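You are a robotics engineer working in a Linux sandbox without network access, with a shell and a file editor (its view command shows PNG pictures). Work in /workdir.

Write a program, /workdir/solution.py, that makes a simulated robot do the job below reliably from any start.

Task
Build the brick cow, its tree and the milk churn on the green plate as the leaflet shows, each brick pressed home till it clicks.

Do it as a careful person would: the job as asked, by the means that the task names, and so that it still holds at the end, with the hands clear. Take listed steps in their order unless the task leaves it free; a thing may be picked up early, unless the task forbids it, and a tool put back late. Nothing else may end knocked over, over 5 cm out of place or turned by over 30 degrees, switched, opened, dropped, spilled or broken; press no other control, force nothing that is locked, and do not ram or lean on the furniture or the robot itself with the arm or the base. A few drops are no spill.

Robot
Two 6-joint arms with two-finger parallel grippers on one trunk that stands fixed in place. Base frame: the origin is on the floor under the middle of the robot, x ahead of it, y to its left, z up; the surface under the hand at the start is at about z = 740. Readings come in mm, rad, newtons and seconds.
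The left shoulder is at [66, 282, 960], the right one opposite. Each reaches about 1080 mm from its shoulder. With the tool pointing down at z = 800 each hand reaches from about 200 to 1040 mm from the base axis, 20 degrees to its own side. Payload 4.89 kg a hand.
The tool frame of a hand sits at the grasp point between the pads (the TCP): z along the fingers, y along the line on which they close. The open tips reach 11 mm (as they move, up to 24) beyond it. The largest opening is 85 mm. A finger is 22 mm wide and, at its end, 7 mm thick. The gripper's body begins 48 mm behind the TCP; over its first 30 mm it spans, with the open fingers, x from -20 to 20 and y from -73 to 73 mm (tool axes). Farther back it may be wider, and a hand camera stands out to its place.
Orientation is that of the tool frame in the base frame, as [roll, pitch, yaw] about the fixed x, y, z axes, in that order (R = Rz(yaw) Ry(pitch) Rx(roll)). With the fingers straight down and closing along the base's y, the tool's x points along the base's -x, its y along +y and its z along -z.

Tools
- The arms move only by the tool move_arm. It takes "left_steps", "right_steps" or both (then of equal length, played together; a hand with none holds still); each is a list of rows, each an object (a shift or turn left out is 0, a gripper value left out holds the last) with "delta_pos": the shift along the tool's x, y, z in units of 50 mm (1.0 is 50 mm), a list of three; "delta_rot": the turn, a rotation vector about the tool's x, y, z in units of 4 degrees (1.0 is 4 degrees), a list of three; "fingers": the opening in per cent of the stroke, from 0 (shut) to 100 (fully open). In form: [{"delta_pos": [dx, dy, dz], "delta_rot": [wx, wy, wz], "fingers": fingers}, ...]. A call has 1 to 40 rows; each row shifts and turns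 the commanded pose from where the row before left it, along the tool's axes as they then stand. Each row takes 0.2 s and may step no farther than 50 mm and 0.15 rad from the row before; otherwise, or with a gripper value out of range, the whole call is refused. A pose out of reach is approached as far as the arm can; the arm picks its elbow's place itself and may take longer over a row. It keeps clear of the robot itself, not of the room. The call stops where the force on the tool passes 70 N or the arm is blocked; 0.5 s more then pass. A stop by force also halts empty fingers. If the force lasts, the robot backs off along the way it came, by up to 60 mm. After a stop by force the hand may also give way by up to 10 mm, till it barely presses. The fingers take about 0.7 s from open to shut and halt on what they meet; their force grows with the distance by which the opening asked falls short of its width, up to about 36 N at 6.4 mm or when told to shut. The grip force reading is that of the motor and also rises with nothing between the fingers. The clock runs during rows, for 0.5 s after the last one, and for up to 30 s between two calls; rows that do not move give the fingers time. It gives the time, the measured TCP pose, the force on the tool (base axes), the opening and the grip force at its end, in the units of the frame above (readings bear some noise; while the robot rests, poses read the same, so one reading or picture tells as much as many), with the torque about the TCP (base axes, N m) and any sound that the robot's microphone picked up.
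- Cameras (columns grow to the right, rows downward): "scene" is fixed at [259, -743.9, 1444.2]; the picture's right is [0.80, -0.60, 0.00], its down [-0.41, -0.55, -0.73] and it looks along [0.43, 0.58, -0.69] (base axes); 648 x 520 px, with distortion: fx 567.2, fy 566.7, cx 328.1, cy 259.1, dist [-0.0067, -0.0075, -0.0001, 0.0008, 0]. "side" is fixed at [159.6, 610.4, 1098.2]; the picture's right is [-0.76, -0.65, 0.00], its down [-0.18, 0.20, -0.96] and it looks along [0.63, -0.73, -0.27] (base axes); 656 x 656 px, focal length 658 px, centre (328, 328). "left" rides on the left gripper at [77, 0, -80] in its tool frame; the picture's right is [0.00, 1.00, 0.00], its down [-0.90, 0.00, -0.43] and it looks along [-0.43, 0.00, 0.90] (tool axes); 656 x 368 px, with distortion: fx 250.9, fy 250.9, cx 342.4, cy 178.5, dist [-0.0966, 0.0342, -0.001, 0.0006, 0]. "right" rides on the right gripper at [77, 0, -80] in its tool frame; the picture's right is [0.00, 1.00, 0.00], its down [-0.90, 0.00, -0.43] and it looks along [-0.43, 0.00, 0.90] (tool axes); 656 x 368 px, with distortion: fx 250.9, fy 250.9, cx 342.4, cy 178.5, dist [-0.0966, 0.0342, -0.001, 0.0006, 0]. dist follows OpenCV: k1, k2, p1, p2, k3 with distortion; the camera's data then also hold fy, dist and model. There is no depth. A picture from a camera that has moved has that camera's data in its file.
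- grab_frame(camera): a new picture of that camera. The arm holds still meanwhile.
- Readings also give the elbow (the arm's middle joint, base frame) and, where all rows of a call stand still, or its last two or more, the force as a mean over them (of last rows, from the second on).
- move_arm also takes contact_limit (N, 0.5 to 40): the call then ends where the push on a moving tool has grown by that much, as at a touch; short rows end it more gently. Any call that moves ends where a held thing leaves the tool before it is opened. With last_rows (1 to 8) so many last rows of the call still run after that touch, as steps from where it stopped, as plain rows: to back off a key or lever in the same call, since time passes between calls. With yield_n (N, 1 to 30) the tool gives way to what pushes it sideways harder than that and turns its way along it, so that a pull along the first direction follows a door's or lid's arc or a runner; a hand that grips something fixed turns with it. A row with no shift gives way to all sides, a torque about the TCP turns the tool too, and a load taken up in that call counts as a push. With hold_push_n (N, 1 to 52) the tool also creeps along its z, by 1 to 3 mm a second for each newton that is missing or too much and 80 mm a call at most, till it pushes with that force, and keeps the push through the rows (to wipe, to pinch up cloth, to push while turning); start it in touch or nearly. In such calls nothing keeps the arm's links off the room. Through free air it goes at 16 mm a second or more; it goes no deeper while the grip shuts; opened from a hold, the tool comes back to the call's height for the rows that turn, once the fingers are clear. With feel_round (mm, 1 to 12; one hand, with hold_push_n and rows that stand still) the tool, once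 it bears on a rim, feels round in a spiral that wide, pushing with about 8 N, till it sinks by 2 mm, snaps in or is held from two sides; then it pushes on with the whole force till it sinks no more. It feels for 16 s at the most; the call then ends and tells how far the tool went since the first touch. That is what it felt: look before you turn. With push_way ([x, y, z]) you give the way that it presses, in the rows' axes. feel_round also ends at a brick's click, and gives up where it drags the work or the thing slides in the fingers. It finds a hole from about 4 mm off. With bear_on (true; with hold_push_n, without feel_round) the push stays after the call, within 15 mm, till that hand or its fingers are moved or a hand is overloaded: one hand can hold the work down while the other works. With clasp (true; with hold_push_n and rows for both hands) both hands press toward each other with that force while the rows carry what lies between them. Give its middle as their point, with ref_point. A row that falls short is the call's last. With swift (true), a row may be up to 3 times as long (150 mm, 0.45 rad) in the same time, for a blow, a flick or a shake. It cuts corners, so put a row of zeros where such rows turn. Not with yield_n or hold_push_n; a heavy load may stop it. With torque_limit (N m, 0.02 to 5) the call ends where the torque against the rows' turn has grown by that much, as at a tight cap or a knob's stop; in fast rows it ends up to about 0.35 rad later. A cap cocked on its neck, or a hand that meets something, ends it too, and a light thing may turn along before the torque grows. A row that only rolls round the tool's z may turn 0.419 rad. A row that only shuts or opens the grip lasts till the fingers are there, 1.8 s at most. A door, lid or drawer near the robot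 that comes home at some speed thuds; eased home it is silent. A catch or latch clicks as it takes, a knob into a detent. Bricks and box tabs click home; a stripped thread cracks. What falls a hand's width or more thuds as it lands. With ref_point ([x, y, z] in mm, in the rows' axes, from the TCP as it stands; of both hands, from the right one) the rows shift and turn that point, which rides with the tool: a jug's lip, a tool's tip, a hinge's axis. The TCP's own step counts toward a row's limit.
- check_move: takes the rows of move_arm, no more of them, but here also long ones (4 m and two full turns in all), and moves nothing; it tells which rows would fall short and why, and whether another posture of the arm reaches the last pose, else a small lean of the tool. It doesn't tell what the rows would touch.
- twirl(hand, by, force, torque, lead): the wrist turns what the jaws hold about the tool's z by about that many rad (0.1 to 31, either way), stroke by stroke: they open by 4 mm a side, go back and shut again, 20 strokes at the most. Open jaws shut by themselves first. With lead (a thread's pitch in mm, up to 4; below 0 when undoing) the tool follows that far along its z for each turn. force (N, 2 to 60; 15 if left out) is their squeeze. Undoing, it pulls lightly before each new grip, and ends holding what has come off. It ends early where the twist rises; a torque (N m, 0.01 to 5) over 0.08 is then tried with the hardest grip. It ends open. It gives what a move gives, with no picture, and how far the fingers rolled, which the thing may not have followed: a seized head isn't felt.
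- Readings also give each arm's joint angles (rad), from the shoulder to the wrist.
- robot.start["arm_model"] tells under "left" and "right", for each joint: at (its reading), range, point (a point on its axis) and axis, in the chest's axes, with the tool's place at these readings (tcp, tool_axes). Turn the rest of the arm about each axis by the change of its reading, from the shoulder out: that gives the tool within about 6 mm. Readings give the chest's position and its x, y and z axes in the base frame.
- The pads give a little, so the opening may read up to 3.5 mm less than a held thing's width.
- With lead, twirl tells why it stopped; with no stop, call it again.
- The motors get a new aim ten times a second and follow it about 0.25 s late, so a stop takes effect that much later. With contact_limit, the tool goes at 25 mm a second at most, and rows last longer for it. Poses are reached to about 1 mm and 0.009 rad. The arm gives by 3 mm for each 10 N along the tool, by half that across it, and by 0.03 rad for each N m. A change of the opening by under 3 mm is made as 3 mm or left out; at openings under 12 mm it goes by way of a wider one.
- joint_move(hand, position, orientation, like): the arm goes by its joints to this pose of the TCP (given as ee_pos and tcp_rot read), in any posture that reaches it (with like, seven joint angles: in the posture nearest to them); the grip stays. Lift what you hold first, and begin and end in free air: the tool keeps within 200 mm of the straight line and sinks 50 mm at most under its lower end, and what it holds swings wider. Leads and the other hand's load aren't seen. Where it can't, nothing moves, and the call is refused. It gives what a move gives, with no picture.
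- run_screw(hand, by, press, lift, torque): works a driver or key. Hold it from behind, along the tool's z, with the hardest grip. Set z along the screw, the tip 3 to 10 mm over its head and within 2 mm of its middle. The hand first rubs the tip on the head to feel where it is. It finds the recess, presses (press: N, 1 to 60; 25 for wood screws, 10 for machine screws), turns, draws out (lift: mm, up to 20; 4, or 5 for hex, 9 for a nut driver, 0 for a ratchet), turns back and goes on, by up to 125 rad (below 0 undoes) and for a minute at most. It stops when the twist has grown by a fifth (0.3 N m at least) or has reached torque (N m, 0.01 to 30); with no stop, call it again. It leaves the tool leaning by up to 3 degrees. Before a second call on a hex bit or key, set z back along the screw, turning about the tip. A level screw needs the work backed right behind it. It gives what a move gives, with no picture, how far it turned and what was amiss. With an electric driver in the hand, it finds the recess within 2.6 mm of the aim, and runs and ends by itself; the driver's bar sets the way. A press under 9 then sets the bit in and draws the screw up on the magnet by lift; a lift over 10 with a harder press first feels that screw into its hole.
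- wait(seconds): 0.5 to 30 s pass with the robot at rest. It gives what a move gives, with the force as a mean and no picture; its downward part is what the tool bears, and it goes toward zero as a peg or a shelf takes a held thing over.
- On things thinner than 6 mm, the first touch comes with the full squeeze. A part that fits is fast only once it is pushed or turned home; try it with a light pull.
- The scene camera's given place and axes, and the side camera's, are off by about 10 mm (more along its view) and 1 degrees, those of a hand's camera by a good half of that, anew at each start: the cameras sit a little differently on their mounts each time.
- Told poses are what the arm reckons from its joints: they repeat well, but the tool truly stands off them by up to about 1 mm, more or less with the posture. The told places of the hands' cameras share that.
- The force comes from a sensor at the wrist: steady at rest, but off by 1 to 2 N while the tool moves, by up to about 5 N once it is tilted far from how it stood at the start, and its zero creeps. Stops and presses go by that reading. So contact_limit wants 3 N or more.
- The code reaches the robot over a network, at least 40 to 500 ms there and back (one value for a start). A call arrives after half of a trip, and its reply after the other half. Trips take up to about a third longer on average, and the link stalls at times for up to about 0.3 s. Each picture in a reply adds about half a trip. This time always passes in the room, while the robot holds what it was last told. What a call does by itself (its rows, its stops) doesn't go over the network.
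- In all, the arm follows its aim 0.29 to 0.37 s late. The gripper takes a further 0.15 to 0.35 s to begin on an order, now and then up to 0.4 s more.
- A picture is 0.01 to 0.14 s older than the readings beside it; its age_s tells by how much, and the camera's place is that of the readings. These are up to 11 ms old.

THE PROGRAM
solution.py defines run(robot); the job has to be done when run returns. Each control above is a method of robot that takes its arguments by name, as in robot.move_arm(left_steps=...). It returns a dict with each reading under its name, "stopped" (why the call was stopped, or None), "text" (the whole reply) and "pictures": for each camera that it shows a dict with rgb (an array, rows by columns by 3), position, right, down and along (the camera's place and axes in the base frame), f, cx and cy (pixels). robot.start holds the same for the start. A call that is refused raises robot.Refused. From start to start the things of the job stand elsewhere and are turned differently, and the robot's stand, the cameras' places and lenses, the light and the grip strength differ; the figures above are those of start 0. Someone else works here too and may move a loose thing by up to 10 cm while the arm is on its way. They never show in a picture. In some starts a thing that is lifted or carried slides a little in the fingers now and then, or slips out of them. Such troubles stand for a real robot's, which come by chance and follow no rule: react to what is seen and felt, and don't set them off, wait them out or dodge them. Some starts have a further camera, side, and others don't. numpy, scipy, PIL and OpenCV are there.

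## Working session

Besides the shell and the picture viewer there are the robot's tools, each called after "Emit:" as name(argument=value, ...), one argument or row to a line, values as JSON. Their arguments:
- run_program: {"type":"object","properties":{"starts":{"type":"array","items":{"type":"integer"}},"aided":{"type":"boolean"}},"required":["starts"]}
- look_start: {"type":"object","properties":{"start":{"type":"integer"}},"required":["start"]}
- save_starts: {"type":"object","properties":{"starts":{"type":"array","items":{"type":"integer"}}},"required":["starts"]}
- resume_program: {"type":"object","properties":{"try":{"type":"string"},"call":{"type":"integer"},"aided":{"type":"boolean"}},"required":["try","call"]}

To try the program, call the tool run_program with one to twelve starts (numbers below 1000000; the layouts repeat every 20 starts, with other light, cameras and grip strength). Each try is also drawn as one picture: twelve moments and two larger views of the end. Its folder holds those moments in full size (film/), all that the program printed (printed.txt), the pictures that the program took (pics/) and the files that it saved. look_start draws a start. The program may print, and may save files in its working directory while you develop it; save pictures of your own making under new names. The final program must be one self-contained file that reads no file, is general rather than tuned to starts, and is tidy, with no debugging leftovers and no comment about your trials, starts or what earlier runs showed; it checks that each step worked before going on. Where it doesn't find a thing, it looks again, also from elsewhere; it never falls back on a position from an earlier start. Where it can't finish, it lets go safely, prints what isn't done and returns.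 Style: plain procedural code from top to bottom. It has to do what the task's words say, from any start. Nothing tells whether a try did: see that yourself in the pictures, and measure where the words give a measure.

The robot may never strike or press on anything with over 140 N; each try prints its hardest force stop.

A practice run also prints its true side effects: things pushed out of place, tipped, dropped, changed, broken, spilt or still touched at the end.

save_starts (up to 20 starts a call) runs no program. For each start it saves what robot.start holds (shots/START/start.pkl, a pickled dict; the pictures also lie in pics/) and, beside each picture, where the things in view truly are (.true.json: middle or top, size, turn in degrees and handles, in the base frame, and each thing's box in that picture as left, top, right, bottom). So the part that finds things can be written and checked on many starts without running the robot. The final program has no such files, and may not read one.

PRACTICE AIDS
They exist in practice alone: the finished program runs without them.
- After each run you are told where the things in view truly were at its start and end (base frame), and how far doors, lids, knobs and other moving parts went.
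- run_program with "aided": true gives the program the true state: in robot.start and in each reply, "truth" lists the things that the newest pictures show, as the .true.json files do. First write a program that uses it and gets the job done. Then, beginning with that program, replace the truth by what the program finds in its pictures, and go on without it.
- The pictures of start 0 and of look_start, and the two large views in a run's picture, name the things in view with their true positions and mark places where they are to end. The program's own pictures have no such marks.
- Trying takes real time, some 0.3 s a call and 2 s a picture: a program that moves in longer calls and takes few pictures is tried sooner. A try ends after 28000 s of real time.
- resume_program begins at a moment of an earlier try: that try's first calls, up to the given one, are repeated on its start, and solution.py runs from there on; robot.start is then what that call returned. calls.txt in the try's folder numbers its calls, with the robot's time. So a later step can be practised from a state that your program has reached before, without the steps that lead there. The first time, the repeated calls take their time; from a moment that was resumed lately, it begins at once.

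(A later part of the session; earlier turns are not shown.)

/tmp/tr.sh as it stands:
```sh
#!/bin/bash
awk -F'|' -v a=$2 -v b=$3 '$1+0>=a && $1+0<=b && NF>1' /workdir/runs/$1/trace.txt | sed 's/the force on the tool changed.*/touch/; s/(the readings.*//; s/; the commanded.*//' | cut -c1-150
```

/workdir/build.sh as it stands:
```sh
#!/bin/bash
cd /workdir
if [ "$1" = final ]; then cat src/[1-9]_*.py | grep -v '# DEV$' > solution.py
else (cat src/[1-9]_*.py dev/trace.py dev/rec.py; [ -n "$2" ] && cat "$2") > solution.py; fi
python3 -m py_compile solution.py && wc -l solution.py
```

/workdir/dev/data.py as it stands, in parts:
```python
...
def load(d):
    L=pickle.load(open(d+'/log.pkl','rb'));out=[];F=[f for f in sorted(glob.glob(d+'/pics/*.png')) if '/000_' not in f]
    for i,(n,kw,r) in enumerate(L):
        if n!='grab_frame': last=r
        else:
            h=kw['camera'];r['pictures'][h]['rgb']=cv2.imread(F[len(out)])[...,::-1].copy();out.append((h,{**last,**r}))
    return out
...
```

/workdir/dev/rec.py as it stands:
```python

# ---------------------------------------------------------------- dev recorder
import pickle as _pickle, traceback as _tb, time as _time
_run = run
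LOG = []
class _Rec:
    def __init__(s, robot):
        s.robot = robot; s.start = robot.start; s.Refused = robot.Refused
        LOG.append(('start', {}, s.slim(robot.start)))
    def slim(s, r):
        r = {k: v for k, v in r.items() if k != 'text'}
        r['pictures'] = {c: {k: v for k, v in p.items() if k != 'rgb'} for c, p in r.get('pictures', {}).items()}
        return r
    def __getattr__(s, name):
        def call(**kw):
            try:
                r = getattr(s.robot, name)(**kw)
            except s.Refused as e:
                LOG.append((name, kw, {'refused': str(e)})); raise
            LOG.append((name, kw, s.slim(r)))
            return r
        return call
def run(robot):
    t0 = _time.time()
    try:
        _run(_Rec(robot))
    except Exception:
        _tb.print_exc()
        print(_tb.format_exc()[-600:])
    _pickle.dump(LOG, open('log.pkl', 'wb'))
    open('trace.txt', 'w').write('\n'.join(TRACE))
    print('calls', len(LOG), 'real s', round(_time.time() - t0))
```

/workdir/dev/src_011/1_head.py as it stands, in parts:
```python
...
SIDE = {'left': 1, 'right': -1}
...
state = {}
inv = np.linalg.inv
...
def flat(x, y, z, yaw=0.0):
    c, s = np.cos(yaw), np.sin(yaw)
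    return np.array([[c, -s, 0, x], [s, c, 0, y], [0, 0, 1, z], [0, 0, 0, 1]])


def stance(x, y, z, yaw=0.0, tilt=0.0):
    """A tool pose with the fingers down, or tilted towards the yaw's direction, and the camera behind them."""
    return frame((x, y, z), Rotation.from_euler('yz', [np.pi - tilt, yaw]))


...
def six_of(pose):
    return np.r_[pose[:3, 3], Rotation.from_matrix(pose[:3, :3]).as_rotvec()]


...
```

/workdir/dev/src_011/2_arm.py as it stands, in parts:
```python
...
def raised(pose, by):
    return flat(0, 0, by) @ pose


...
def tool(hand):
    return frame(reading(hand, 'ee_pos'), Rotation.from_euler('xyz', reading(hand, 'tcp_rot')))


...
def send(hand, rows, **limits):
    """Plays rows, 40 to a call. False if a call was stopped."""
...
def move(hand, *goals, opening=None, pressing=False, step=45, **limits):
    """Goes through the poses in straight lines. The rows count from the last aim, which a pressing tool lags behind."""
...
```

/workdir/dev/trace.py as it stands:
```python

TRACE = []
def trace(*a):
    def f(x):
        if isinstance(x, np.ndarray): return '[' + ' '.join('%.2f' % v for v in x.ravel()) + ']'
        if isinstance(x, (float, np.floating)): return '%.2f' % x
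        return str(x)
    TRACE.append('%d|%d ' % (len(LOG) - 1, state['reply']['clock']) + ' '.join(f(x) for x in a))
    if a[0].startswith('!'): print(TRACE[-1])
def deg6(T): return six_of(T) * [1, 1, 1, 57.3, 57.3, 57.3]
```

```bash
cd /workdir && cat > dev/cmd.py <<'E'
import pickle,sys,numpy as np
from scipy.spatial.transform import Rotation as R
def pose(r,h):
    T=np.eye(4);T[:3,3]=r[h+'_ee_pos'];T[:3,:3]=R.from_euler('xyz',r[h+'_tcp_rot']).as_matrix();return T
def six(T): return np.r_[T[:3,3],np.degrees(R.from_matrix(T[:3,:3]).as_rotvec())]
def walk(run):
    L=pickle.load(open(f'/workdir/runs/{run}/log.pkl','rb'))
    C={h:pose(L[0][2],h) for h in('left','right')}
    for i,(n,kw,r) in enumerate(L):
        if n!='move_arm' or 'refused' in r: continue
        h='left' if 'left_steps' in kw else 'right'
        before=C[h].copy()
        for row in kw[h+'_steps']:
            D=np.eye(4);D[:3,3]=np.array(row.get('delta_pos',[0,0,0]))*50;D[:3,:3]=R.from_rotvec(np.radians(4)*np.array(row.get('delta_rot',[0,0,0]))).as_matrix()
            C[h]=C[h]@D
        if r['stopped']: C[h]=pose(r,h)
        yield i,h,kw,r,six(np.linalg.inv(before)@C[h]),six(np.linalg.inv(C[h])@pose(r,h))
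if __name__=='__main__':
    np.set_printoptions(precision=2,suppress=True,linewidth=200)
    for i,h,kw,r,step,err in walk(sys.argv[1]):
        if int(sys.argv[2])<=i<=int(sys.argv[3]): print(i,h[0],len(kw[h+'_steps']),'step',step[[0,1,2,5]],'err',err,'F',np.array(r[h+'_wrist_force']))
E
python3 dev/cmd.py 012_start3 213 270
```

```text
213 l 4 step [ -8.25  -0.27 -31.01   0.02] err [-0.76 -0.49 -0.63  0.25 -0.3  -0.12] F [-0.5 -0.2 -0.4]
214 l 12 step [  70.12 -251.2   -89.71   66.81] err [-0.92 -0.15 -1.25  0.08 -0.54 -0.04] F [ 0.4  0.7 -0.1]
216 l 3 step [41.06 -0.31 16.89 -1.31] err [-0.57  0.32 -1.07  0.16 -0.12 -0.06] F [ 0.1 -0.1  0.8]
217 l 2 step [ 3.13 -0.04  2.87  1.24] err [-1.32  0.42 -1.57  0.04 -0.22  0.02] F [-0.1  0.1  0.4]
218 l 2 step [-3.06 -0.22 -2.4  -1.25] err [-0.83 -0.25 -0.87  0.05 -0.21  0.05] F [-0.1  0.6  0. ]
219 l 2 step [3.22 0.4  2.54 1.19] err [-0.83  0.07 -0.74 -0.01 -0.2  -0.09] F [0.1 0.  0.6]
220 l 3 step [ 1.51 -0.    5.64  0.  ] err [-1.93  0.28 -4.1  -0.05 -0.2  -0.03] F [-1.   0.4  5.5]
221 l 2 step [ 0.52 -0.    1.93  0.  ] err [-2.43  0.28 -5.93 -0.05 -0.2  -0.03] F [-2.   0.8  9.8]
222 l 2 step [ 0.52 -0.    1.93  0.  ] err [-2.94  0.38 -7.87 -0.2  -0.08 -0.14] F [-2.8  0.9 13.2]
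223 l 2 step [ 0.52 -0.    1.93  0.  ] err [-3.46  0.39 -9.8  -0.17 -0.2  -0.03] F [-3.7  1.8 16.6]
224 l 2 step [ 0.52 -0.    1.93  0.  ] err [ -3.95   0.49 -11.64  -0.17  -0.37  -0.03] F [-4.8  2.3 20.1]
225 l 2 step [ 0.52 -0.    1.93  0.  ] err [ -4.44   0.49 -13.47  -0.31  -0.6    0.08] F [-3.8  1.2 23.1]
226 l 2 step [ -3.47   0.   -12.91   0.  ] err [-0.47  0.04 -1.31  0.05 -0.2  -0.09] F [-0.3 -0.1  0.6]
227 l 2 step [-2.59  0.   -9.66  0.  ] err [-0.54  0.14 -1.71 -0.07 -0.2  -0.09] F [ 0.  -0.3 -0.5]
228 l 3 step [-43.21  -0.11 -11.87   0.09] err [-0.26  0.52 -1.76 -0.14 -0.18 -0.18] F [ 0.1  0.2 -0.2]
230 l 3 step [41.08 -0.47 16.65 -1.21] err [-1.15  0.3  -1.12  0.05 -0.2   0.03] F [-0.1  0.2  0.6]
231 l 2 step [3.65 0.12 2.55 1.14] err [-1.25 -0.01 -1.2  -0.   -0.21 -0.11] F [ 0.  -0.3  0.9]
232 l 2 step [-3.13  0.07 -2.77 -1.18] err [-0.44  0.02 -1.33  0.13 -0.22  0.07] F [ 0.4  0.5 -0.1]
233 l 2 step [3.03 0.2  2.77 1.14] err [-1.08  0.07 -1.32  0.04 -0.22 -0.13] F [-0.2 -0.2  0.5]
234 l 3 step [ 1.57 -0.    5.85  0.  ] err [-2.04  0.18 -4.13  0.07 -0.34 -0.02] F [-1.   1.1  5.8]
235 l 2 step [ 0.52 -0.    1.93 -0.  ] err [-2.44  0.17 -5.99  0.16 -0.39  0.04] F [-2.   1.8  9.5]
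236 l 2 step [ 0.52 -0.    1.93 -0.  ] err [-2.95  0.28 -7.92  0.08 -0.51 -0.02] F [-2.9  2.1 12.9]
237 l 2 step [ 0.52 -0.    1.93  0.  ] err [-3.56  0.38 -9.83  0.02 -0.62 -0.02] F [-4.5  2.8 16.7]
238 l 2 step [ 0.52 -0.    1.93  0.  ] err [ -4.07   0.38 -11.76   0.02  -0.62  -0.02] F [-5.1  3.3 20.1]
239 l 2 step [ 0.52 -0.    1.93  0.  ] err [ -4.59   0.49 -13.7   -0.07  -0.62   0.09] F [-6.1  3.7 23.8]
240 l 2 step [ -3.42   0.01 -12.77   0.  ] err [-1.19  0.48 -1.02  0.13 -0.22 -0.07] F [-0.1  0.3  0.3]
241 l 2 step [-2.59  0.01 -9.66  0.  ] err [-1.31  0.49 -1.61  0.13 -0.22 -0.07] F [0.3 0.5 0.2]
242 l 3 step [-42.73  -0.24 -12.29   0.06] err [-0.19  1.12 -1.81  0.16 -0.23 -0.13] F [-0.1  0.7  0.4]
244 l 3 step [40.14 -0.06 17.07 -1.19] err [ 0.44  0.48 -1.62  0.03 -0.22  0.06] F [-0.4  0.1  0.9]
245 l 2 step [2.76 0.21 2.76 1.14] err [-0.42  0.21 -1.88 -0.09 -0.21 -0.08] F [-0.2 -0.2  0.3]
246 l 3 step [ 1.6  -0.01  5.97  0.  ] err [-1.34  0.62 -4.61 -0.08 -0.33 -0.03] F [-1.3  0.4  5.8]
247 l 2 step [ 0.52 -0.    1.93 -0.  ] err [-1.84  0.63 -6.44 -0.08 -0.44 -0.03] F [-2.5  1.4  9.6]
248 l 2 step [ 0.52 -0.    1.93 -0.  ] err [-2.35  0.73 -8.38 -0.08 -0.5  -0.03] F [-3.4  1.7 12.9]
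249 l 2 step [ 0.52 -0.    1.93 -0.  ] err [ -2.86   0.84 -10.31  -0.08  -0.62  -0.03] F [-3.9  2.4 16.6]
250 l 2 step [ 0.52 -0.    1.93 -0.  ] err [ -3.37   1.04 -12.24  -0.19  -0.61  -0.03] F [-5.1  2.5 20. ]
251 l 2 step [ 0.52 -0.    1.93 -0.  ] err [ -3.86   1.04 -14.08  -0.31  -0.73  -0.03] F [-3.8  1.  23.3]
252 l 2 step [ -3.41   0.03 -12.71  -0.  ] err [-0.02  0.49 -1.59  0.02 -0.21 -0.08] F [-0.2  0.   0.9]
253 l 2 step [-2.59  0.02 -9.66 -0.  ] err [ 0.19  0.57 -1.75 -0.09 -0.21 -0.08] F [ 0.1  0.5 -0.4]
254 l 3 step [-42.35   0.08 -12.72   0.05] err [-0.25  0.14 -2.23 -0.2  -0.21 -0.07] F [0.1 0.6 0. ]
256 l 3 step [42.64  0.1  16.75 -1.2 ] err [ 0.24  0.23 -2.04 -0.24 -0.21  0.08] F [ 0.  -0.1  0.9]
257 l 2 step [3.12 0.18 2.79 1.14] err [ 0.06  0.75 -2.51 -0.37 -0.2  -0.07] F [0.3 0.2 0.8]
258 l 2 step [-3.35 -0.32 -2.45 -1.18] err [ 0.07  0.83 -2.38  0.    0.09  0.06] F [-0.2  0.2 -0.3]
259 l 2 step [ 3.31 -0.02  2.8   1.17] err [-0.7   0.61 -1.82 -0.34 -0.04 -0.12] F [-0.1  0.   0.3]
260 l 2 step [-2.95 -0.05 -2.97 -1.15] err [ 0.02  0.95 -2.18  0.04 -0.45  0.04] F [-0.4  0.1  0.1]
261 l 2 step [ 3.17 -0.01  2.77  1.17] err [ 0.18  0.97 -1.91 -0.29 -0.24 -0.08] F [ 0.1 -0.3  0.5]
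262 l 2 step [-3.49 -0.17 -2.83 -1.18] err [ 0.02  1.02 -1.43 -0.31 -0.24  0.1 ] F [ 0.1  0.7 -0.3]
263 l 2 step [3.32 0.06 2.43 1.14] err [-0.05  0.65 -1.72 -0.1   0.    0.12] F [0.1 0.3 0.7]
264 l 2 step [-3.29  0.07 -2.73 -1.26] err [-0.35  0.84 -1.97  0.04  0.12 -0.05] F [-0.1  0.7  0. ]
265 l 2 step [3.49 0.13 2.86 1.28] err [-0.6   1.23 -2.16 -0.35 -0.16 -0.01] F [0.1 0.6 0.4]
266 l 3 step [ 1.62 -0.02  5.99 -0.  ] err [-1.11  1.15 -4.   -0.41 -0.16 -0.01] F [-0.8  1.2  4.8]
267 l 2 step [ 0.52 -0.01  1.93  0.  ] err [-1.46  1.15 -5.67 -0.39 -0.28  0.05] F [-1.5  1.   7.9]
268 l 2 step [ 0.52 -0.01  1.93  0.  ] err [-1.64  1.37 -5.62 -0.39 -0.28  0.05] F [-1.8  1.   8.7]
269 l 2 step [ 0.52 -0.01  1.93  0.  ] err [-1.77  1.27 -6.83 -0.35 -0.39 -0.01] F [-2.   1.  10.1]
270 l 2 step [-1.39  0.02 -5.13  0.  ] err [-0.25  1.14 -1.94 -0.24 -0.28 -0.01] F [-0.3  0.4  0.8]
```

```bash
cd /workdir && python3 dev/cmd.py 012_start4 234 245 | cut -d']' -f1,3-;echo; python3 dev/cmd.py 012_start2 259 268| cut -d']' -f1,3-; echo; python3 dev/cmd.py 012_start6 355 365| cut -d']' -f1,3-; python3 - <<'E'
import pickle
L=pickle.load(open('/workdir/runs/012_start6/log.pkl','rb'))
print(L[363][2].keys()); print({k:v for k,v in L[363][2].items() if 'right' in k})
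E
```

```text
234 l 2 step [ 2.23  0.11 -3.58 -1.29] F [-0.6 -0.1 -0.5]
235 l 2 step [-2.22 -0.13  3.67  1.29] F [-1.1  0.2 -0.3]
236 l 2 step [ 2.29  0.11 -3.47 -1.12] F [-0.5  0.5 -1.1]
237 l 2 step [-2.31 -0.29  3.37  1.23] F [-0.5  0.  -0.5]
238 l 3 step [-0.   -0.02  6.02 -0.  ] F [-1.7  1.9  5.2]
239 l 2 step [-0.   -0.01  2.   -0.  ] F [-2.4  2.   5.6]
240 l 2 step [-0.   -0.01  2.   -0.  ] F [-2.9  2.6  9.4]
241 l 2 step [-0.   -0.01  2.   -0.  ] F [-2.4  1.8  8.8]
242 l 2 step [ 0.    0.02 -4.65 -0.  ] F [-0.7  0.1  0.4]
243 l 2 step [  0.     0.03 -10.    -0.  ] F [-0.7  0.3 -2. ]
244 l 4 step [-40.12   0.18 -17.73  -0.13] F [-0.6  0.9 -1.7]

259 r 2 step [ 2.43 -0.18 -3.55 -1.13] F [ 0.1  0.8 -0.4]
260 r 2 step [-2.26  0.08  3.44  1.27] F [0.3 0.2 0. ]
261 r 3 step [-0.05  0.02  6.14  0.  ] F [-1.3  0.   7.4]
262 r 2 step [-0.02  0.01  2.    0.  ] F [-3.6 -0.4 12.4]
263 r 2 step [-0.02  0.01  2.    0.  ] F [-4.9 -0.6 16. ]
264 r 2 step [-0.02  0.01  2.    0.  ] F [-5.5 -1.  19.9]
265 r 2 step [ 0.08 -0.03 -9.69  0.  ] F [ 0.6  0.2 -1.6]
266 r 2 step [  0.09  -0.03 -10.     0.  ] F [ 0.8  0.7 -1.7]
267 r 4 step [-40.18   0.03 -12.34  -0.03] F [-0.2  0.4 -1. ]

355 r 2 step [-2.32  0.1   3.47  1.44] F [ 0.5  0.  -0.6]
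356 r 2 step [ 2.64  0.21 -3.52 -1.25] F [ 0.3  0.  -1. ]
357 r 2 step [-2.77  0.05  3.57  1.15] F [ 0.5  0.1 -0.5]
358 r 3 step [-0.01  0.03  5.97  0.  ] F [-0.2  0.5  4.2]
359 r 2 step [-0.    0.01  2.    0.  ] F [-1.1 -0.1  8.4]
360 r 2 step [-0.    0.01  2.    0.  ] F [0.4 2.6 9.5]
361 r 2 step [-0.    0.01  2.    0.  ] F [-1.6  1.9 10.9]
362 r 2 step [ 0.01 -0.03 -4.65  0.  ] F [ 0.4 -0.5  0.1]
363 r 2 step [  0.02  -0.06 -10.     0.  ] F [ 0.3 -0.1 -2.4]
364 r 4 step [-40.22  -0.22 -17.89  -0.03] F [ 0.2 -0.5 -1.9]
dict_keys(['stopped', 'clock', 'left_ee_pos', 'left_tcp_rot', 'left_wrist_force', 'left_torque', 'left_gripper_width', 'left_gripper_force', 'left_joint angles', 'left_elbow', 'right_ee_pos', 'right_tcp_rot', 'right_wrist_force', 'right_torque', 'right_gripper_width', 'right_gripper_force', 'right_joint angles', 'right_elbow', "right joints allow a turn about the tool's z of", 'chest position', 'chest axes', 'pictures'])
{'right_ee_pos': [611.9, -135.8, 899.5], 'right_tcp_rot': [-3.136, -0.003, 1.588], 'right_wrist_force': [0.3, -0.1, -2.4], 'right_torque': [0.08, 0.02, 0.0], 'right_gripper_width': 31.6, 'right_gripper_force': 43.4, 'right_joint angles': [0.257, 0.421, 0.0, 1.703, 2.119, 1.566, 1.808], 'right_elbow': [226.0, -368.9, 1348.1], "right joints allow a turn about the tool's z of": [1.222, -4.712]}
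```

```bash
cd /workdir && cat > dev/presses.py <<'E'
import sys,re,glob
for d in sorted(sum([glob.glob('/workdir/runs/'+a+'*') for a in sys.argv[1:]],[])):
    print(d.split('/')[-1]); row=None
    for l in open(d+'/trace.txt'):
        w=l.split()
        if len(w)<2: continue
        if w[1]=='PLAN':
            if row and 'h' in row[1]: print(*row)
            row=[' '.join(w[2:5]).ljust(16)+'t'+w[-1][:-3].ljust(3),'']
        if w[1]=='gripped': row[0]+=' g'+w[3][:2]
        if w[1]=='press': row[1]+=' h%.1f/%d'%(float(w[4]),round(float(w[6])))
        if w[1]=='reply' and row and 'h' in row[1]: row[1]+=' <'+' '.join(x for x in w[2:5] if x!='None')+'>'
    if row: print(*row)
E
python3 dev/presses.py 012_start1 012_start3 012_start4 012_start5 012_start6
```

```text
012_start1
0 black 2x2     t0   g37  h2.4/4 h2.4/7 h2.0/10 h0.1/10 <click> h-0.7/13
1 black 2x2     t15  g37  h3.1/3 h2.9/7 h2.8/8 h2.6/11 <click> h-0.3/9
2 white 2x2     t0   g37  h3.9/5 h3.6/9 h3.4/11 <click> h0.8/11
3 white 2x2     t0   g38  h3.5/5 h3.3/8 h1.6/8 <click> h0.5/11
4 white 2x6     t0   g38  h4.4/7 h4.3/10 h4.1/14 h3.9/18 h1.2/16 h1.1/20 <click> h1.0/23
5 brown 2x2     t0   g38  h3.0/4 h2.8/7 h2.3/10 <click> h-0.3/9
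6 white 2x2     t0   g37  h3.4/6 h3.2/8 h1.2/8 <click> h0.4/10
7 brown 2x3     t0   g37  h3.4/6 h3.3/8 h1.6/9 <click> h0.1/10
8 red 2x3       t0   g37  h3.4/5 h3.2/8 h3.0/12 h2.9/16 <click> h-0.1/15
9 white 2x4     t0   g38  h4.0/6 h3.9/9 h3.8/11 h3.7/15 h3.5/18 h3.2/22 <click> h0.0/20
10 white 2x4    t0   g37  h3.5/6 h3.4/8 h3.2/12 h0.6/11 <click> h0.2/15
11 brown 2x4    t0   g37  h2.6/3 h2.4/5 h2.1/9 h-0.2/8 <click> h-0.6/11
12 pink slope   t0   g37  h3.5/6 h3.3/8 h2.6/12 <click> h0.1/11
13 yellow round t0   g37  h2.5/3 h0.4/4 <click> h-0.5/5
14 yellow round t0   g38  h3.7/6 h3.7/11 h3.5/14 h2.6/4 h0.8/4 <click> h-0.1/6
15 brown round  t0   g37  h2.8/5 h2.4/9 h1.7/11 <click> h-0.6/11
16 grey round   t15  g37  h2.7/4 h2.4/8 h2.2/10 <click> h-0.3/9
17 brown round  t0   g38  h2.6/4 h2.5/6 h0.9/8 <click> h-0.4/9
18 lime 4x4     t0   g38  h3.0/4 h2.7/8 h1.0/9 <click> h-0.2/10
19 lime 2x2     t0   g37  h2.9/4 h2.6/8 h2.4/11 <click> h-0.4/10
012_start3
0 black 2x2     t0   g26  h3.5/3 h3.1/7 h2.8/11 h0.7/9 <click> h0.1/12
1 black 2x2     t0   g25  h3.0/5 h2.8/8 h2.3/12 <click> h-0.4/11
2 white 2x2     t0   g25  h3.1/4 h2.9/8 h2.7/11 <click> h-0.0/10
3 white 2x2     t0   g26  h3.5/4 h3.3/7 h3.0/10 <click> h0.1/9
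4 white 2x6     t0   g25  h3.6/5 h3.5/9 h3.4/11 h3.3/14 h3.1/18 h2.9/21 <click> h0.2/21
5 brown 2x2     t0   g25  h2.9/4 h2.7/7 h2.5/9 <click> h0.1/8
6 white 2x2     t15  g25  h4.4/5 h4.3/9 h4.3/13 h4.3/16 h4.2/20 h4.1/22 h4.0/5 h3.9/9 h3.9/12 h3.9/16 h3.9/20 h3.9/23 h4.1/6 h4.0/9 h4.0/13 h4.0/16 h4.0/20 h3.9/23 h3.1/4 h2.8/8 h0.8/8 <click> h0.0/10
7 brown 2x3     t0   g25  h3.2/5 h3.0/8 h0.6/8 h0.3/12 h0.3/15 <click> h0.2/18
8 red 2x3       t0   g25  h3.3/5 h3.1/8 h2.9/12 h0.4/13 <click> h-0.3/15
9 white 2x4     t0   g26  h3.4/6 h3.2/8 h3.0/13 h2.8/16 h2.6/21 <click> h-0.5/19
10 white 2x4    t0   g25  h3.2/5 h3.0/8 h2.7/12 h2.5/14 <click> h-0.0/14
11 brown 2x4    t0   g25  h2.1/3 h1.9/6 h1.8/10 h-0.7/9 <click stopped in> <pop, click, pop,>
11 brown 2x4    t0   
012_start4
0 black 2x2     t0   g21  h3.1/5 h2.9/10 h1.0/10 <click> h-0.1/12
1 black 2x2     t0   g23  h3.1/5 h2.9/9 h0.3/9 <click> h0.0/12
2 white 2x2     t0   g22  h3.2/7 h3.0/10 h1.3/10 <click> h0.3/12
3 white 2x2     t0   g23  h3.0/4 h2.8/9 h0.7/9 <click> h0.3/12
4 white 2x6     t0   g23  h2.9/5 h2.8/9 h2.6/14 h2.4/18 <click> h-0.2/15
5 brown 2x2     t0   g22  h3.3/6 h3.1/9 <click> h0.1/9
6 white 2x2     t0   g23  h3.5/6 h3.2/9 h0.5/9 <click> h0.2/12
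7 brown 2x3     t0   g22  h3.5/6 h2.4/6 h2.1/10 h-0.7/9 <click, pop, click>
7 brown 2x3     t0   
012_start5
0 black 2x2     t0   g22  h3.4/4 h3.2/8 h2.9/11 <click> h0.2/10
1 black 2x2     t0   g23  h2.8/3 h2.6/5 h2.4/9 h-0.2/8 <click> h-0.8/12
2 white 2x2     t0   g22  h3.6/4 h3.4/8 h3.2/10 <click> h0.7/10
3 white 2x2     t15  g22  h2.5/3 h2.4/6 h2.2/8 h1.9/11 <click> h-0.8/10
4 white 2x6     t0   g22  h4.0/5 h3.9/8 h3.8/10 h3.6/14 h3.5/17 h2.8/20 <click> h0.1/20
5 brown 2x2     t0   g22  h4.1/5 h4.0/9 h4.0/12 <click> h-0.2/8
6 white 2x2     t0   g22  h2.9/4 h1.7/5 h1.6/10 h1.6/13 h1.4/16 h1.2/18 h0.1/20 h-0.8/21 <stopped in> <click>
6 white 2x2     t0   
012_start6
0 black 2x2     t0   g44  h2.8/4 h2.6/8 h2.4/10 <click> h-0.2/10
1 black 2x2     t0   g44  h3.0/4 h2.7/8 h2.3/11 <click> h-0.1/10
2 white 2x2     t0   g43  h3.9/6 h3.5/9 h3.3/12 <click> h0.6/10
3 white 2x2     t0   g43  h3.3/4 h3.1/8 h2.7/12 <click> h0.2/11
4 white 2x6     t0   g44  h3.4/4 h3.3/7 h3.1/11 h2.9/14 h2.6/18 h0.5/15 h0.3/19 <click> h0.2/23
5 brown 2x2     t0   g43  h3.1/4 h3.0/8 h2.6/11 <click> h0.0/9
6 white 2x2     t0   g43  h4.2/6 h4.1/10 h4.1/13 <click> h-0.3/8
7 brown 2x3     t0   g44  h3.0/5 h2.8/8 h1.0/8 <click> h-0.2/10
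8 red 2x3       t0   g43  h3.4/5 h3.2/9 h3.1/12 h2.5/15 <click> h0.0/14
9 white 2x4     t0   g43  h3.8/4 h3.7/7 h3.6/10 h3.4/14 h3.2/18 h3.1/21 <click> h0.2/20
10 white 2x4    t0   g43  h2.9/6 h2.8/9 h2.4/13 <click> h-0.2/13
11 brown 2x4    t0   g43  h2.6/5 h2.3/9 h1.5/10 <click> h-0.5/12
12 pink slope   t0   g43  h2.6/5 h2.2/9 h0.9/10 h-0.7/11 <click, pop stopped> <stopped in>
12 pink slope   t0   
```

```bash
cd /workdir && python3 dev/cmd.py 012_start5 233 238; python3 dev/cmd.py 012_start5 250 263; python3 dev/cmd.py 012_start3 355 357;python3 dev/cmd.py 012_start3 372 375; python3 dev/cmd.py 012_start6 284 287; grep -c . runs/012_start5/calls.txt; sed -n 236,238p runs/012_start5/calls.txt | cut -c1-300; ls runs/012_start5/pics | sed -n 55,70p
```

```text
233 r 3 step [  0.19   0.19 -31.97  -0.07] err [-0.33 -1.54 -0.75  0.14  0.05  0.28] F [ 0.6 -0.4 -0.4]
234 r 12 step [-111.77  -49.96  -58.84  -56.2 ] err [ 1.97 -1.95 -0.91  0.1  -0.08  0.16] F [-0.4  0.2  0.4]
236 r 3 step [42.23  0.61 16.67 -1.38] err [ 1.82 -1.81 -5.41  0.22 -0.47  0.33] F [-1.7 -0.5  9. ]
237 r 12 step [-25.07 119.62  46.97  57.59] err [-1.24 -1.24 -0.95 -0.15  0.15  0.14] F [ 0.  -0.4  0.6]
238 r 2 step [-0.13 -0.55 -4.2   0.18] err [-0.72 -1.16 -0.54 -0.08 -0.18 -0.04] F [0.  0.1 0.3]
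250 r 3 step [ -0.02   0.02 -31.94   0.  ] err [ 0.45 -0.21 -0.49  0.23  0.    0.11] F [ 0.6 -0.1  0. ]
251 r 12 step [-109.7   -49.57  -58.32  -56.18] err [ 0.23 -0.04  0.12  0.03  0.11  0.48] F [ 0.  -0.5  0.4]
253 r 3 step [44.77 -0.12 16.2  -1.47] err [ 0.49 -0.43 -0.44 -0.01 -0.04  0.06] F [ 0.2 -0.2  0.9]
254 r 2 step [-2.6   0.29  3.59  1.38] err [ 0.2  -0.27 -0.12 -0.05 -0.13  0.29] F [ 0.  -0.3  0. ]
255 r 3 step [-0.01 -0.02  5.89  0.  ] err [ 0.07 -0.08 -2.11 -0.05 -0.01  0.29] F [-0.4 -0.8  3.7]
256 r 2 step [-0.   -0.01  2.    0.  ] err [ 0.2  -0.26 -2.91 -0.05 -0.13  0.4 ] F [-0.5 -0.5  5. ]
257 r 2 step [-0.   -0.01  2.    0.  ] err [ 0.16 -0.34 -4.82 -0.05 -0.13  0.4 ] F [-1.5 -0.8  9.5]
258 r 2 step [-0.   -0.01  2.    0.  ] err [ 0.07 -0.29 -6.82 -0.05 -0.07  0.4 ] F [-1.9 -1.3 12.7]
259 r 2 step [-0.   -0.01  2.    0.  ] err [ 0.03 -0.38 -8.62 -0.05 -0.07  0.4 ] F [-2.2 -1.6 16.3]
260 r 2 step [-0.   -0.01  2.    0.  ] err [  0.12  -0.42 -10.42  -0.05  -0.07   0.4 ] F [-2.8 -1.8 17.9]
261 r 2 step [-0.   -0.01  2.    0.  ] err [ -0.41  -0.59 -11.32   0.07  -0.07   0.4 ] F [-3.  -1.2 19.8]
262 r 2 step [-0.   -0.01  2.    0.  ] err [ -0.41  -0.59 -12.42   0.25  -0.24   0.4 ] F [-0.5  0.  21. ]
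263 r 2 step [  0.02   0.04 -12.48   0.  ] err [ 0.29  0.58  0.37  0.07 -0.13  0.29] F [ 1.1 -0.1  0.7]
355 r 4 step [  0.07  -0.02 -32.05   0.06] err [-1.6  -0.98 -0.62  0.18 -0.1  -0.54] F [-0.4  0.3 -0.4]
356 r 13 step [-297.28  367.76  -97.3   -35.3 ] err [-0.77  0.03 -0.16  0.09  0.09 -0.25] F [-0.4  0.   0.1]
357 r 2 step [ 1.19  2.39  0.26 -0.23] err [-0.31 -0.37 -0.51 -0.05  0.15  0.09] F [ 0.2 -0.2  0. ]
372 r 4 step [  0.01   0.11 -32.    -0.  ] err [ 0.25 -0.33 -0.02 -0.2   0.03 -0.54] F [-0.1 -0.2 -0.2]
373 r 13 step [404.28 207.88 -94.83  86.62] err [-1.15 -1.04 -0.27  0.12 -0.09 -0.23] F [0.1 0.6 0.4]
374 r 2 step [-2.31 -0.99 -0.39 -0.21] err [-1.65 -1.23  0.31 -0.2   0.02 -0.03] F [0.  0.6 0.5]
375 l 11 step [-245.34 -169.45  185.94  -76.34] err [ 0.41 -1.16 -0.56 -0.01  0.19 -0.11] F [0.  0.4 0. ]
284 l 3 step [ -0.05  -0.02 -31.91   0.05] err [-0.2   0.58 -0.08  0.02  0.1  -0.09] F [-0.2 -0.4 -0.9]
285 l 18 step [-589.1    91.19  -77.97    5.58] err [-0.13 -1.15 -1.5  -0.15 -0.19  0.12] F [-0.2 -0.3  0.5]
286 l 2 step [ 0.04  2.08  1.98 -0.15] err [-0.42 -0.24 -1.89 -0.31 -0.42  0.27] F [-0.1  0.   0.7]
505
236 362.2 s move_arm
237 365.4 s move_arm
238 366.6 s move_arm
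058_left.json
058_left.png
061_left.json
061_left.png
064_left.json
064_left.png
066_left.json
066_left.png
069_left.json
069_left.png
071_left.json
071_left.png
074_left.json
074_left.png
076_left.json
076_left.png
```

```bash
cd /workdir
cp /tmp/tr.sh dev/tr.sh
cat > /tmp/x1.py <<'E'
def _run(robot):
    state.update({'robot': robot, 'reply': robot.start, 'busy': None, 'held': None})
    state['aim'] = {hand: tool(hand) for hand in SIDE}
    rng=np.random.default_rng(0); np.set_printoptions(precision=2,suppress=True)
    hand='right'
    def go(goal, still=1):
        six=six_of(inv(tool(hand))@goal)
        send(hand,[{'delta_pos': (six[:3] / 50).tolist(), 'delta_rot': (np.degrees(six[3:]) / 4).tolist()}]+[{}]*still)
        return deg6(inv(goal)@tool(hand))
    res={}
    for n in range(24):
        mode=n%4
        P=stance(rng.uniform(550,850),rng.uniform(-300,0),900,rng.uniform(-1,1))
        state['aim'][hand]=tool(hand)
        move(hand,raised(P,14)@flat(40,0,0)); move(hand,raised(P,10))
        out=[deg6(inv(raised(P,10))@tool(hand))]
        for k in range(4):
            g=raised(P,7.5-2.5*k)
            if mode==1 and k<3: g=g@flat(0,0,0,0.022*(3-k))
            if mode==3: g=raised(P,8.5-1.5*k)
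            out.append(go(g,3 if mode==2 else 1))
        res.setdefault(mode,[]).append(out)
    for m in res:
        a=np.array(res[m]); print(m,'rms by step xy',np.sqrt((a[...,:2]**2).mean((0,2))),'z',np.sqrt((a[...,2]**2).mean(0)),'yaw',np.sqrt((a[...,5]**2).mean(0)),'tilt',np.sqrt((a[...,3:5]**2).mean((0,2))))
E
./build.sh dev /tmp/x1.py
```

```text
1218 solution.py
```

Emit:
run_program(
  starts=[3],
)

```text
start 3: the program ran to its end; ended at 208 s after 144 calls; force stops 0; side effects: none; picture: runs/013_start3/film.png
truly, at the start (base frame, mm): green base plate middle [762.0, -158.0, 745.0], turned -93.0 degrees; black two-by-two brick middle [646.0, -135.0, 752.0], turned -118.0 degrees; black two-by-two brick middle [642.0, -304.0, 752.0], turned 130.0 degrees; white two-by-two brick middle [878.0, -377.0, 752.0], turned 23.0 degrees; white two-by-two brick middle [816.0, 83.0, 752.0], turned -141.0 degrees; white two-by-six brick middle [871.0, 302.0, 752.0], turned -167.0 degrees; brown two-by-two brick middle [892.0, 137.0, 752.0], turned 177.0 degrees; white two-by-two brick middle [922.0, 47.0, 752.0], turned -25.0 degrees; brown two-by-three brick middle [635.0, 47.0, 752.0], turned 73.0 degrees; white two-by-four building plate middle [631.0, 157.0, 745.0], turned -54.0 degrees; red two-by-three brick middle [731.0, 14.0, 752.0], turned -2.0 degrees; white two-by-four brick middle [828.0, -577.0, 752.0], turned 51.0 degrees; brown two-by-four brick middle [734.0, 316.0, 752.0], turned 74.0 degrees; pink two-by-two sloped brick middle [625.0, -230.0, 752.0], turned 80.0 degrees; yellow round brick middle [891.0, -326.0, 752.0], turned -152.0 degrees; yellow round brick middle [731.0, -575.0, 752.0], turned 155.0 degrees
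truly, at the end (base frame, mm): green base plate middle [762.0, -158.0, 745.0], turned -93.0 degrees; black two-by-two brick middle [646.0, -135.0, 752.0], turned -118.0 degrees; black two-by-two brick middle [642.0, -304.0, 752.0], turned 130.0 degrees; white two-by-two brick middle [878.0, -377.0, 752.0], turned 23.0 degrees; white two-by-two brick middle [816.0, 83.0, 752.0], turned -141.0 degrees; white two-by-six brick middle [871.0, 302.0, 752.0], turned -167.0 degrees; brown two-by-two brick middle [892.0, 137.0, 752.0], turned 177.0 degrees; white two-by-two brick middle [922.0, 47.0, 752.0], turned -25.0 degrees; brown two-by-three brick middle [635.0, 47.0, 752.0], turned 73.0 degrees; white two-by-four building plate middle [631.0, 157.0, 745.0], turned -54.0 degrees; red two-by-three brick middle [731.0, 14.0, 752.0], turned -2.0 degrees; white two-by-four brick middle [828.0, -577.0, 752.0], turned 51.0 degrees; brown two-by-four brick middle [734.0, 316.0, 752.0], turned 74.0 degrees; pink two-by-two sloped brick middle [625.0, -230.0, 752.0], turned 80.0 degrees; yellow round brick middle [891.0, -326.0, 752.0], turned -152.0 degrees; yellow round brick middle [731.0, -575.0, 752.0], turned 155.0 degrees
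0 rms by step xy [0.25 0.34 0.37 0.34 0.36] z [0.46 0.46 0.55 0.48 0.37] yaw [0.2  0.25 0.13 0.16 0.1 ] tilt [0.15 0.18 0.18 0.28 0.2 ]
1 rms by step xy [0.33 0.25 0.39 0.45 0.35] z [0.53 0.51 0.38 0.54 0.42] yaw [0.21 0.23 0.16 0.15 0.18] tilt [0.15 0.15 0.19 0.12 0.18]
2 rms by step xy [0.31 0.34 0.57 0.29 0.31] z [0.38 0.52 0.35 0.46 0.36] yaw [0.17 0.15 0.11 0.14 0.11] tilt [0.14 0.16 0.23 0.24 0.16]
3 rms by step xy [0.47 0.36 0.37 0.4  0.38] z [0.34 0.46 0.19 0.44 0.45] yaw [0.22 0.18 0.22 0.19 0.24] tilt [0.15 0.22 0.2  0.19 0.19]
calls 145 real s 42
```

```bash
cd /workdir && cat > /tmp/x1.py <<'E'
def _run(robot):
    state.update({'robot': robot, 'reply': robot.start, 'busy': None, 'held': None})
    state['aim'] = {hand: tool(hand) for hand in SIDE}
    rng=np.random.default_rng(0); np.set_printoptions(precision=2,suppress=True)
    hand='right'
    res={}
    for n in range(28):
        mode=[(6,1,{}),(2,1,{}),(1.1,1,{}),(0,1,{}),(2,3,{}),(6,1,{'contact_limit':5}),(2,0,{})][n%7]
        P=stance(rng.uniform(550,850),rng.uniform(-300,0),930,rng.uniform(-1,1))
        state['aim'][hand]=tool(hand)
        move(hand,P)
        out=[]
        for k in range(8):
            send(hand,[{'delta_pos':[0,0,mode[0]/50]}]*max(1,mode[1])+[{}]*(mode[1]>0),**mode[2])
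            out.append(deg6(inv(P)@tool(hand)))
        res.setdefault(str(mode),[]).append(out)
    for m in res:
        a=np.array(res[m])[...,[0,1,5]]
        print(m,'lag1',np.sqrt(((a[:,1:]-a[:,:-1])**2).mean((0,1))),'lag4',np.sqrt(((a[:,4:]-a[:,:-4])**2).mean((0,1))), a[0,:,0])
E
./build.sh dev /tmp/x1.py
```

```text
1213 solution.py
```

Emit:
run_program(
  starts=[3],
)

```text
start 3: the program ran to its end; ended at 334 s after 252 calls; force stops 0; side effects: none; picture: runs/014_start3/film.png
truly, at the start (base frame, mm): green base plate middle [762.0, -158.0, 745.0], turned -93.0 degrees; black two-by-two brick middle [646.0, -135.0, 752.0], turned -118.0 degrees; black two-by-two brick middle [642.0, -304.0, 752.0], turned 130.0 degrees; white two-by-two brick middle [878.0, -377.0, 752.0], turned 23.0 degrees; white two-by-two brick middle [816.0, 83.0, 752.0], turned -141.0 degrees; white two-by-six brick middle [871.0, 302.0, 752.0], turned -167.0 degrees; brown two-by-two brick middle [892.0, 137.0, 752.0], turned 177.0 degrees; white two-by-two brick middle [922.0, 47.0, 752.0], turned -25.0 degrees; brown two-by-three brick middle [635.0, 47.0, 752.0], turned 73.0 degrees; white two-by-four building plate middle [631.0, 157.0, 745.0], turned -54.0 degrees; red two-by-three brick middle [731.0, 14.0, 752.0], turned -2.0 degrees; white two-by-four brick middle [828.0, -577.0, 752.0], turned 51.0 degrees; brown two-by-four brick middle [734.0, 316.0, 752.0], turned 74.0 degrees; pink two-by-two sloped brick middle [625.0, -230.0, 752.0], turned 80.0 degrees; yellow round brick middle [891.0, -326.0, 752.0], turned -152.0 degrees; yellow round brick middle [731.0, -575.0, 752.0], turned 155.0 degrees
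truly, at the end (base frame, mm): green base plate middle [762.0, -158.0, 745.0], turned -93.0 degrees; black two-by-two brick middle [646.0, -135.0, 752.0], turned -118.0 degrees; black two-by-two brick middle [642.0, -304.0, 752.0], turned 130.0 degrees; white two-by-two brick middle [878.0, -377.0, 752.0], turned 23.0 degrees; white two-by-two brick middle [816.0, 83.0, 752.0], turned -141.0 degrees; white two-by-six brick middle [871.0, 302.0, 752.0], turned -167.0 degrees; brown two-by-two brick middle [892.0, 137.0, 752.0], turned 177.0 degrees; white two-by-two brick middle [922.0, 47.0, 752.0], turned -25.0 degrees; brown two-by-three brick middle [635.0, 47.0, 752.0], turned 73.0 degrees; white two-by-four building plate middle [631.0, 157.0, 745.0], turned -54.0 degrees; red two-by-three brick middle [731.0, 14.0, 752.0], turned -2.0 degrees; white two-by-four brick middle [828.0, -577.0, 752.0], turned 51.0 degrees; brown two-by-four brick middle [734.0, 316.0, 752.0], turned 74.0 degrees; pink two-by-two sloped brick middle [625.0, -230.0, 752.0], turned 80.0 degrees; yellow round brick middle [891.0, -326.0, 752.0], turned -152.0 degrees; yellow round brick middle [731.0, -575.0, 752.0], turned 155.0 degrees
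(6, 1, {}) lag1 [0.18 0.14 0.02] lag4 [0.26 0.19 0.03] [0.36 0.56 0.6  0.38 0.52 0.64 0.58 0.18]
(2, 1, {}) lag1 [0.15 0.14 0.04] lag4 [0.16 0.15 0.05] [-0.69 -0.55 -0.69 -0.56 -0.48 -0.48 -0.34 -0.41]
(1.1, 1, {}) lag1 [0.16 0.18 0.  ] lag4 [0.19 0.19 0.  ] [-0.22  0.09  0.06 -0.02 -0.14 -0.04  0.07  0.16]
(0, 1, {}) lag1 [0. 0. 0.] lag4 [0. 0. 0.] [-0.5 -0.5 -0.5 -0.5 -0.5 -0.5 -0.5 -0.5]
(2, 3, {}) lag1 [0.21 0.23 0.01] lag4 [0.18 0.29 0.02] [0.28 0.23 0.32 0.23 0.28 0.19 0.14 0.1 ]
(6, 1, {'contact_limit': 5}) lag1 [0.15 0.14 0.  ] lag4 [0.16 0.16 0.  ] [-0.14 -0.31 -0.33 -0.33 -0.44 -0.43 -0.25 -0.36]
(2, 0, {}) lag1 [0.13 0.14 0.  ] lag4 [0.17 0.16 0.  ] [-0.56 -0.72 -0.44 -0.36 -0.41 -0.3  -0.47 -0.41]
calls 253 real s 68
```

```bash
cd /workdir && cat > /tmp/x1.py <<'E'
def _run(robot):
    state.update({'robot': robot, 'reply': robot.start, 'busy': None, 'held': None})
    state['aim'] = {hand: tool(hand) for hand in SIDE}
    rng=np.random.default_rng(0); np.set_printoptions(precision=2,suppress=True)
    hand='right'
    res={}
    modes=[(0,0,3.5,0.022),(2.5,0,3.5,0.022),(2.5,2.5,3.5,0.022),(2.5,2.5,3.5,0),(0,0,3.5,0),(5,5,5,0.04),(0,0,8,0.022)]
    for n in range(35):
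        mode=modes[n%7]
        P=stance(rng.uniform(550,850),rng.uniform(-300,0),930,rng.uniform(-1,1))
        state['aim'][hand]=tool(hand)
        move(hand,P@flat(-40,0,-20))
        out=[]
        for k in range(6):
            move(hand,P@flat(mode[0],mode[1],-mode[2],mode[3])); move(hand,P)
            out.append(deg6(inv(P)@tool(hand)))
        res.setdefault(str(mode),[]).append(out)
    for m in res:
        a=np.array(res[m])
        print(m,'rms',np.sqrt((a**2).mean((0,1))),'mean',a.mean((0,1)),'first',np.sqrt((a[:,0,:2]**2).mean()).round(2))
E
./build.sh dev /tmp/x1.py
```

```text
1214 solution.py
```

Emit:
run_program(
  starts=[3],
)

```text
start 3: the program ran to its end; ended at 573 s after 455 calls; force stops 0; side effects: none; picture: runs/015_start3/film.png
truly, at the start (base frame, mm): green base plate middle [762.0, -158.0, 745.0], turned -93.0 degrees; black two-by-two brick middle [646.0, -135.0, 752.0], turned -118.0 degrees; black two-by-two brick middle [642.0, -304.0, 752.0], turned 130.0 degrees; white two-by-two brick middle [878.0, -377.0, 752.0], turned 23.0 degrees; white two-by-two brick middle [816.0, 83.0, 752.0], turned -141.0 degrees; white two-by-six brick middle [871.0, 302.0, 752.0], turned -167.0 degrees; brown two-by-two brick middle [892.0, 137.0, 752.0], turned 177.0 degrees; white two-by-two brick middle [922.0, 47.0, 752.0], turned -25.0 degrees; brown two-by-three brick middle [635.0, 47.0, 752.0], turned 73.0 degrees; white two-by-four building plate middle [631.0, 157.0, 745.0], turned -54.0 degrees; red two-by-three brick middle [731.0, 14.0, 752.0], turned -2.0 degrees; white two-by-four brick middle [828.0, -577.0, 752.0], turned 51.0 degrees; brown two-by-four brick middle [734.0, 316.0, 752.0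], turned 74.0 degrees; pink two-by-two sloped brick middle [625.0, -230.0, 752.0], turned 80.0 degrees; yellow round brick middle [891.0, -326.0, 752.0], turned -152.0 degrees; yellow round brick middle [731.0, -575.0, 752.0], turned 155.0 degrees
truly, at the end (base frame, mm): green base plate middle [762.0, -158.0, 745.0], turned -93.0 degrees; black two-by-two brick middle [646.0, -135.0, 752.0], turned -118.0 degrees; black two-by-two brick middle [642.0, -304.0, 752.0], turned 130.0 degrees; white two-by-two brick middle [878.0, -377.0, 752.0], turned 23.0 degrees; white two-by-two brick middle [816.0, 83.0, 752.0], turned -141.0 degrees; white two-by-six brick middle [871.0, 302.0, 752.0], turned -167.0 degrees; brown two-by-two brick middle [892.0, 137.0, 752.0], turned 177.0 degrees; white two-by-two brick middle [922.0, 47.0, 752.0], turned -25.0 degrees; brown two-by-three brick middle [635.0, 47.0, 752.0], turned 73.0 degrees; white two-by-four building plate middle [631.0, 157.0, 745.0], turned -54.0 degrees; red two-by-three brick middle [731.0, 14.0, 752.0], turned -2.0 degrees; white two-by-four brick middle [828.0, -577.0, 752.0], turned 51.0 degrees; brown two-by-four brick middle [734.0, 316.0, 752.0], turned 74.0 degrees; pink two-by-two sloped brick middle [625.0, -230.0, 752.0], turned 80.0 degrees; yellow round brick middle [891.0, -326.0, 752.0], turned -152.0 degrees; yellow round brick middle [731.0, -575.0, 752.0], turned 155.0 degrees
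66|86 !missed right [2.23 -0.78 -1.30 -0.00 0.00 -0.00] [642.56 -37.73 950.00] lbow: [255.0, -332.9, 1327.0]
right joints allow a turn about the tool's z of: [2.618, -3.316]
chest position: [-0.1, 0.0, 960.0]
chest axes: [[1.0, 0.0001, 0.0], [-0.0001, 1.0, 0.0], [0.0, 0.0, 1.0]]
(0, 0, 3.5, 0.022) rms [0.29 0.23 0.36 0.14 0.19 0.14] mean [ 0.02 -0.03  0.05 -0.01 -0.   -0.01] first 0.25
(2.5, 0, 3.5, 0.022) rms [0.29 0.32 0.26 0.2  0.17 0.14] mean [-0.01 -0.07  0.02  0.02  0.02  0.05] first 0.26
(2.5, 2.5, 3.5, 0.022) rms [0.32 0.29 0.27 0.17 0.19 0.13] mean [ 0.1  -0.01 -0.17 -0.   -0.01  0.02] first 0.3
(2.5, 2.5, 3.5, 0) rms [0.3  0.3  0.31 0.13 0.17 0.17] mean [-0.06  0.02 -0.06 -0.03  0.02  0.04] first 0.31
(0, 0, 3.5, 0) rms [0.36 0.38 0.31 0.18 0.16 0.18] mean [ 0.   -0.06 -0.05  0.04 -0.02  0.  ] first 0.35
(5, 5, 5, 0.04) rms [0.26 0.3  0.36 0.17 0.19 0.14] mean [-0.06  0.06 -0.04  0.    0.02  0.09] first 0.3
(0, 0, 8, 0.022) rms [0.36 0.25 0.29 0.15 0.14 0.15] mean [ 0.05 -0.    0.   -0.01 -0.   -0.  ] first 0.32
calls 456 real s 136
```

```bash
cd /workdir && cat > dev/crop.py <<'E'
import sys,pickle,glob,cv2,numpy as np
def pic(run,call):
    L=pickle.load(open(f'/workdir/runs/{run}/log.pkl','rb'))
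    F=[f for f in sorted(glob.glob(f'/workdir/runs/{run}/pics/*.png'),key=lambda f:int(f.split('/')[-1].split('_')[0])) if '/000_' not in f]
    G=[i for i,l in enumerate(L) if l[0]=='grab_frame']
    k=max(j for j,g in enumerate(G) if g<=call)
    return cv2.imread(F[k])
if __name__=='__main__':
    x0,y0,x1,y1,z,cols=map(float,sys.argv[1].split(','));ims=[]
    for a in sys.argv[2:]:
        if ':' in a: run,a=a.split(':')
        im=cv2.resize(pic(run,int(a))[int(y0):int(y1),int(x0):int(x1)],None,fx=z,fy=z,interpolation=cv2.INTER_CUBIC)
        cv2.putText(im,a,(3,14),0,0.5,(255,0,255),1);ims.append(im)
    cols=int(cols)
    while len(ims)%cols: ims.append(0*ims[0])
    cv2.imwrite('/tmp/crop.png',np.vstack([np.hstack(ims[i:i+cols]) for i in range(0,len(ims),cols)]))
E
python3 dev/crop.py 292,55,392,155,3,4 012_start1:452 455 466 469 483 486 414 417
```

```text
(no output)
```

View /tmp/crop.png

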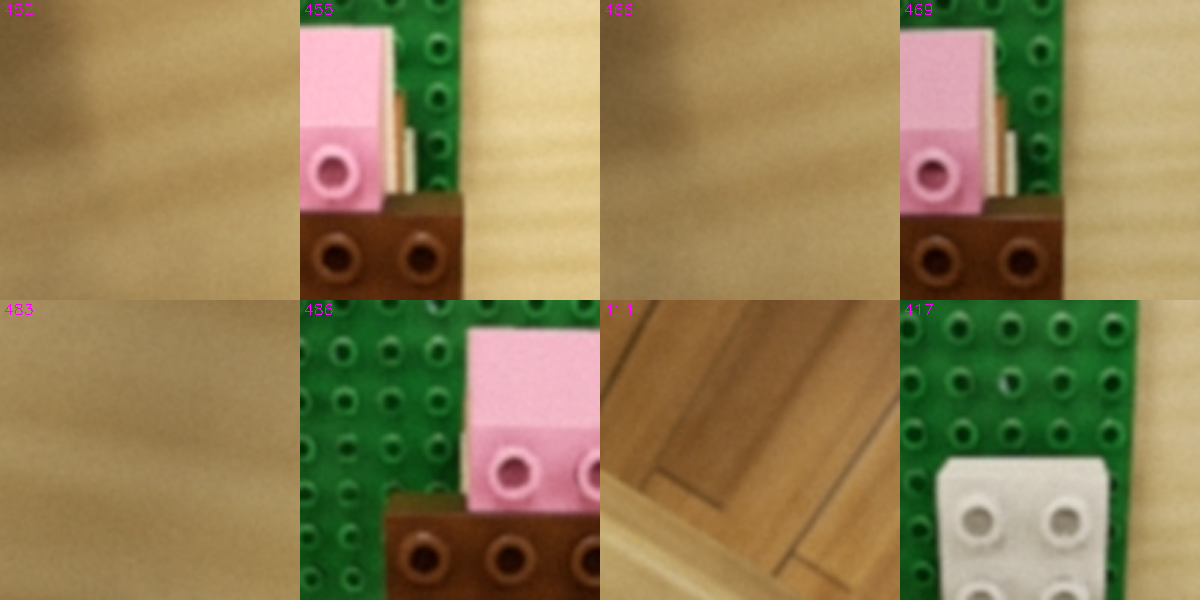

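```bash
cd /workdir && python3 dev/crop.py 282,200,402,330,2.5,4 012_start1:452 455 466 469 483 486 414 417 011_start0:435 438 87 90
```

```text
(no output)
```

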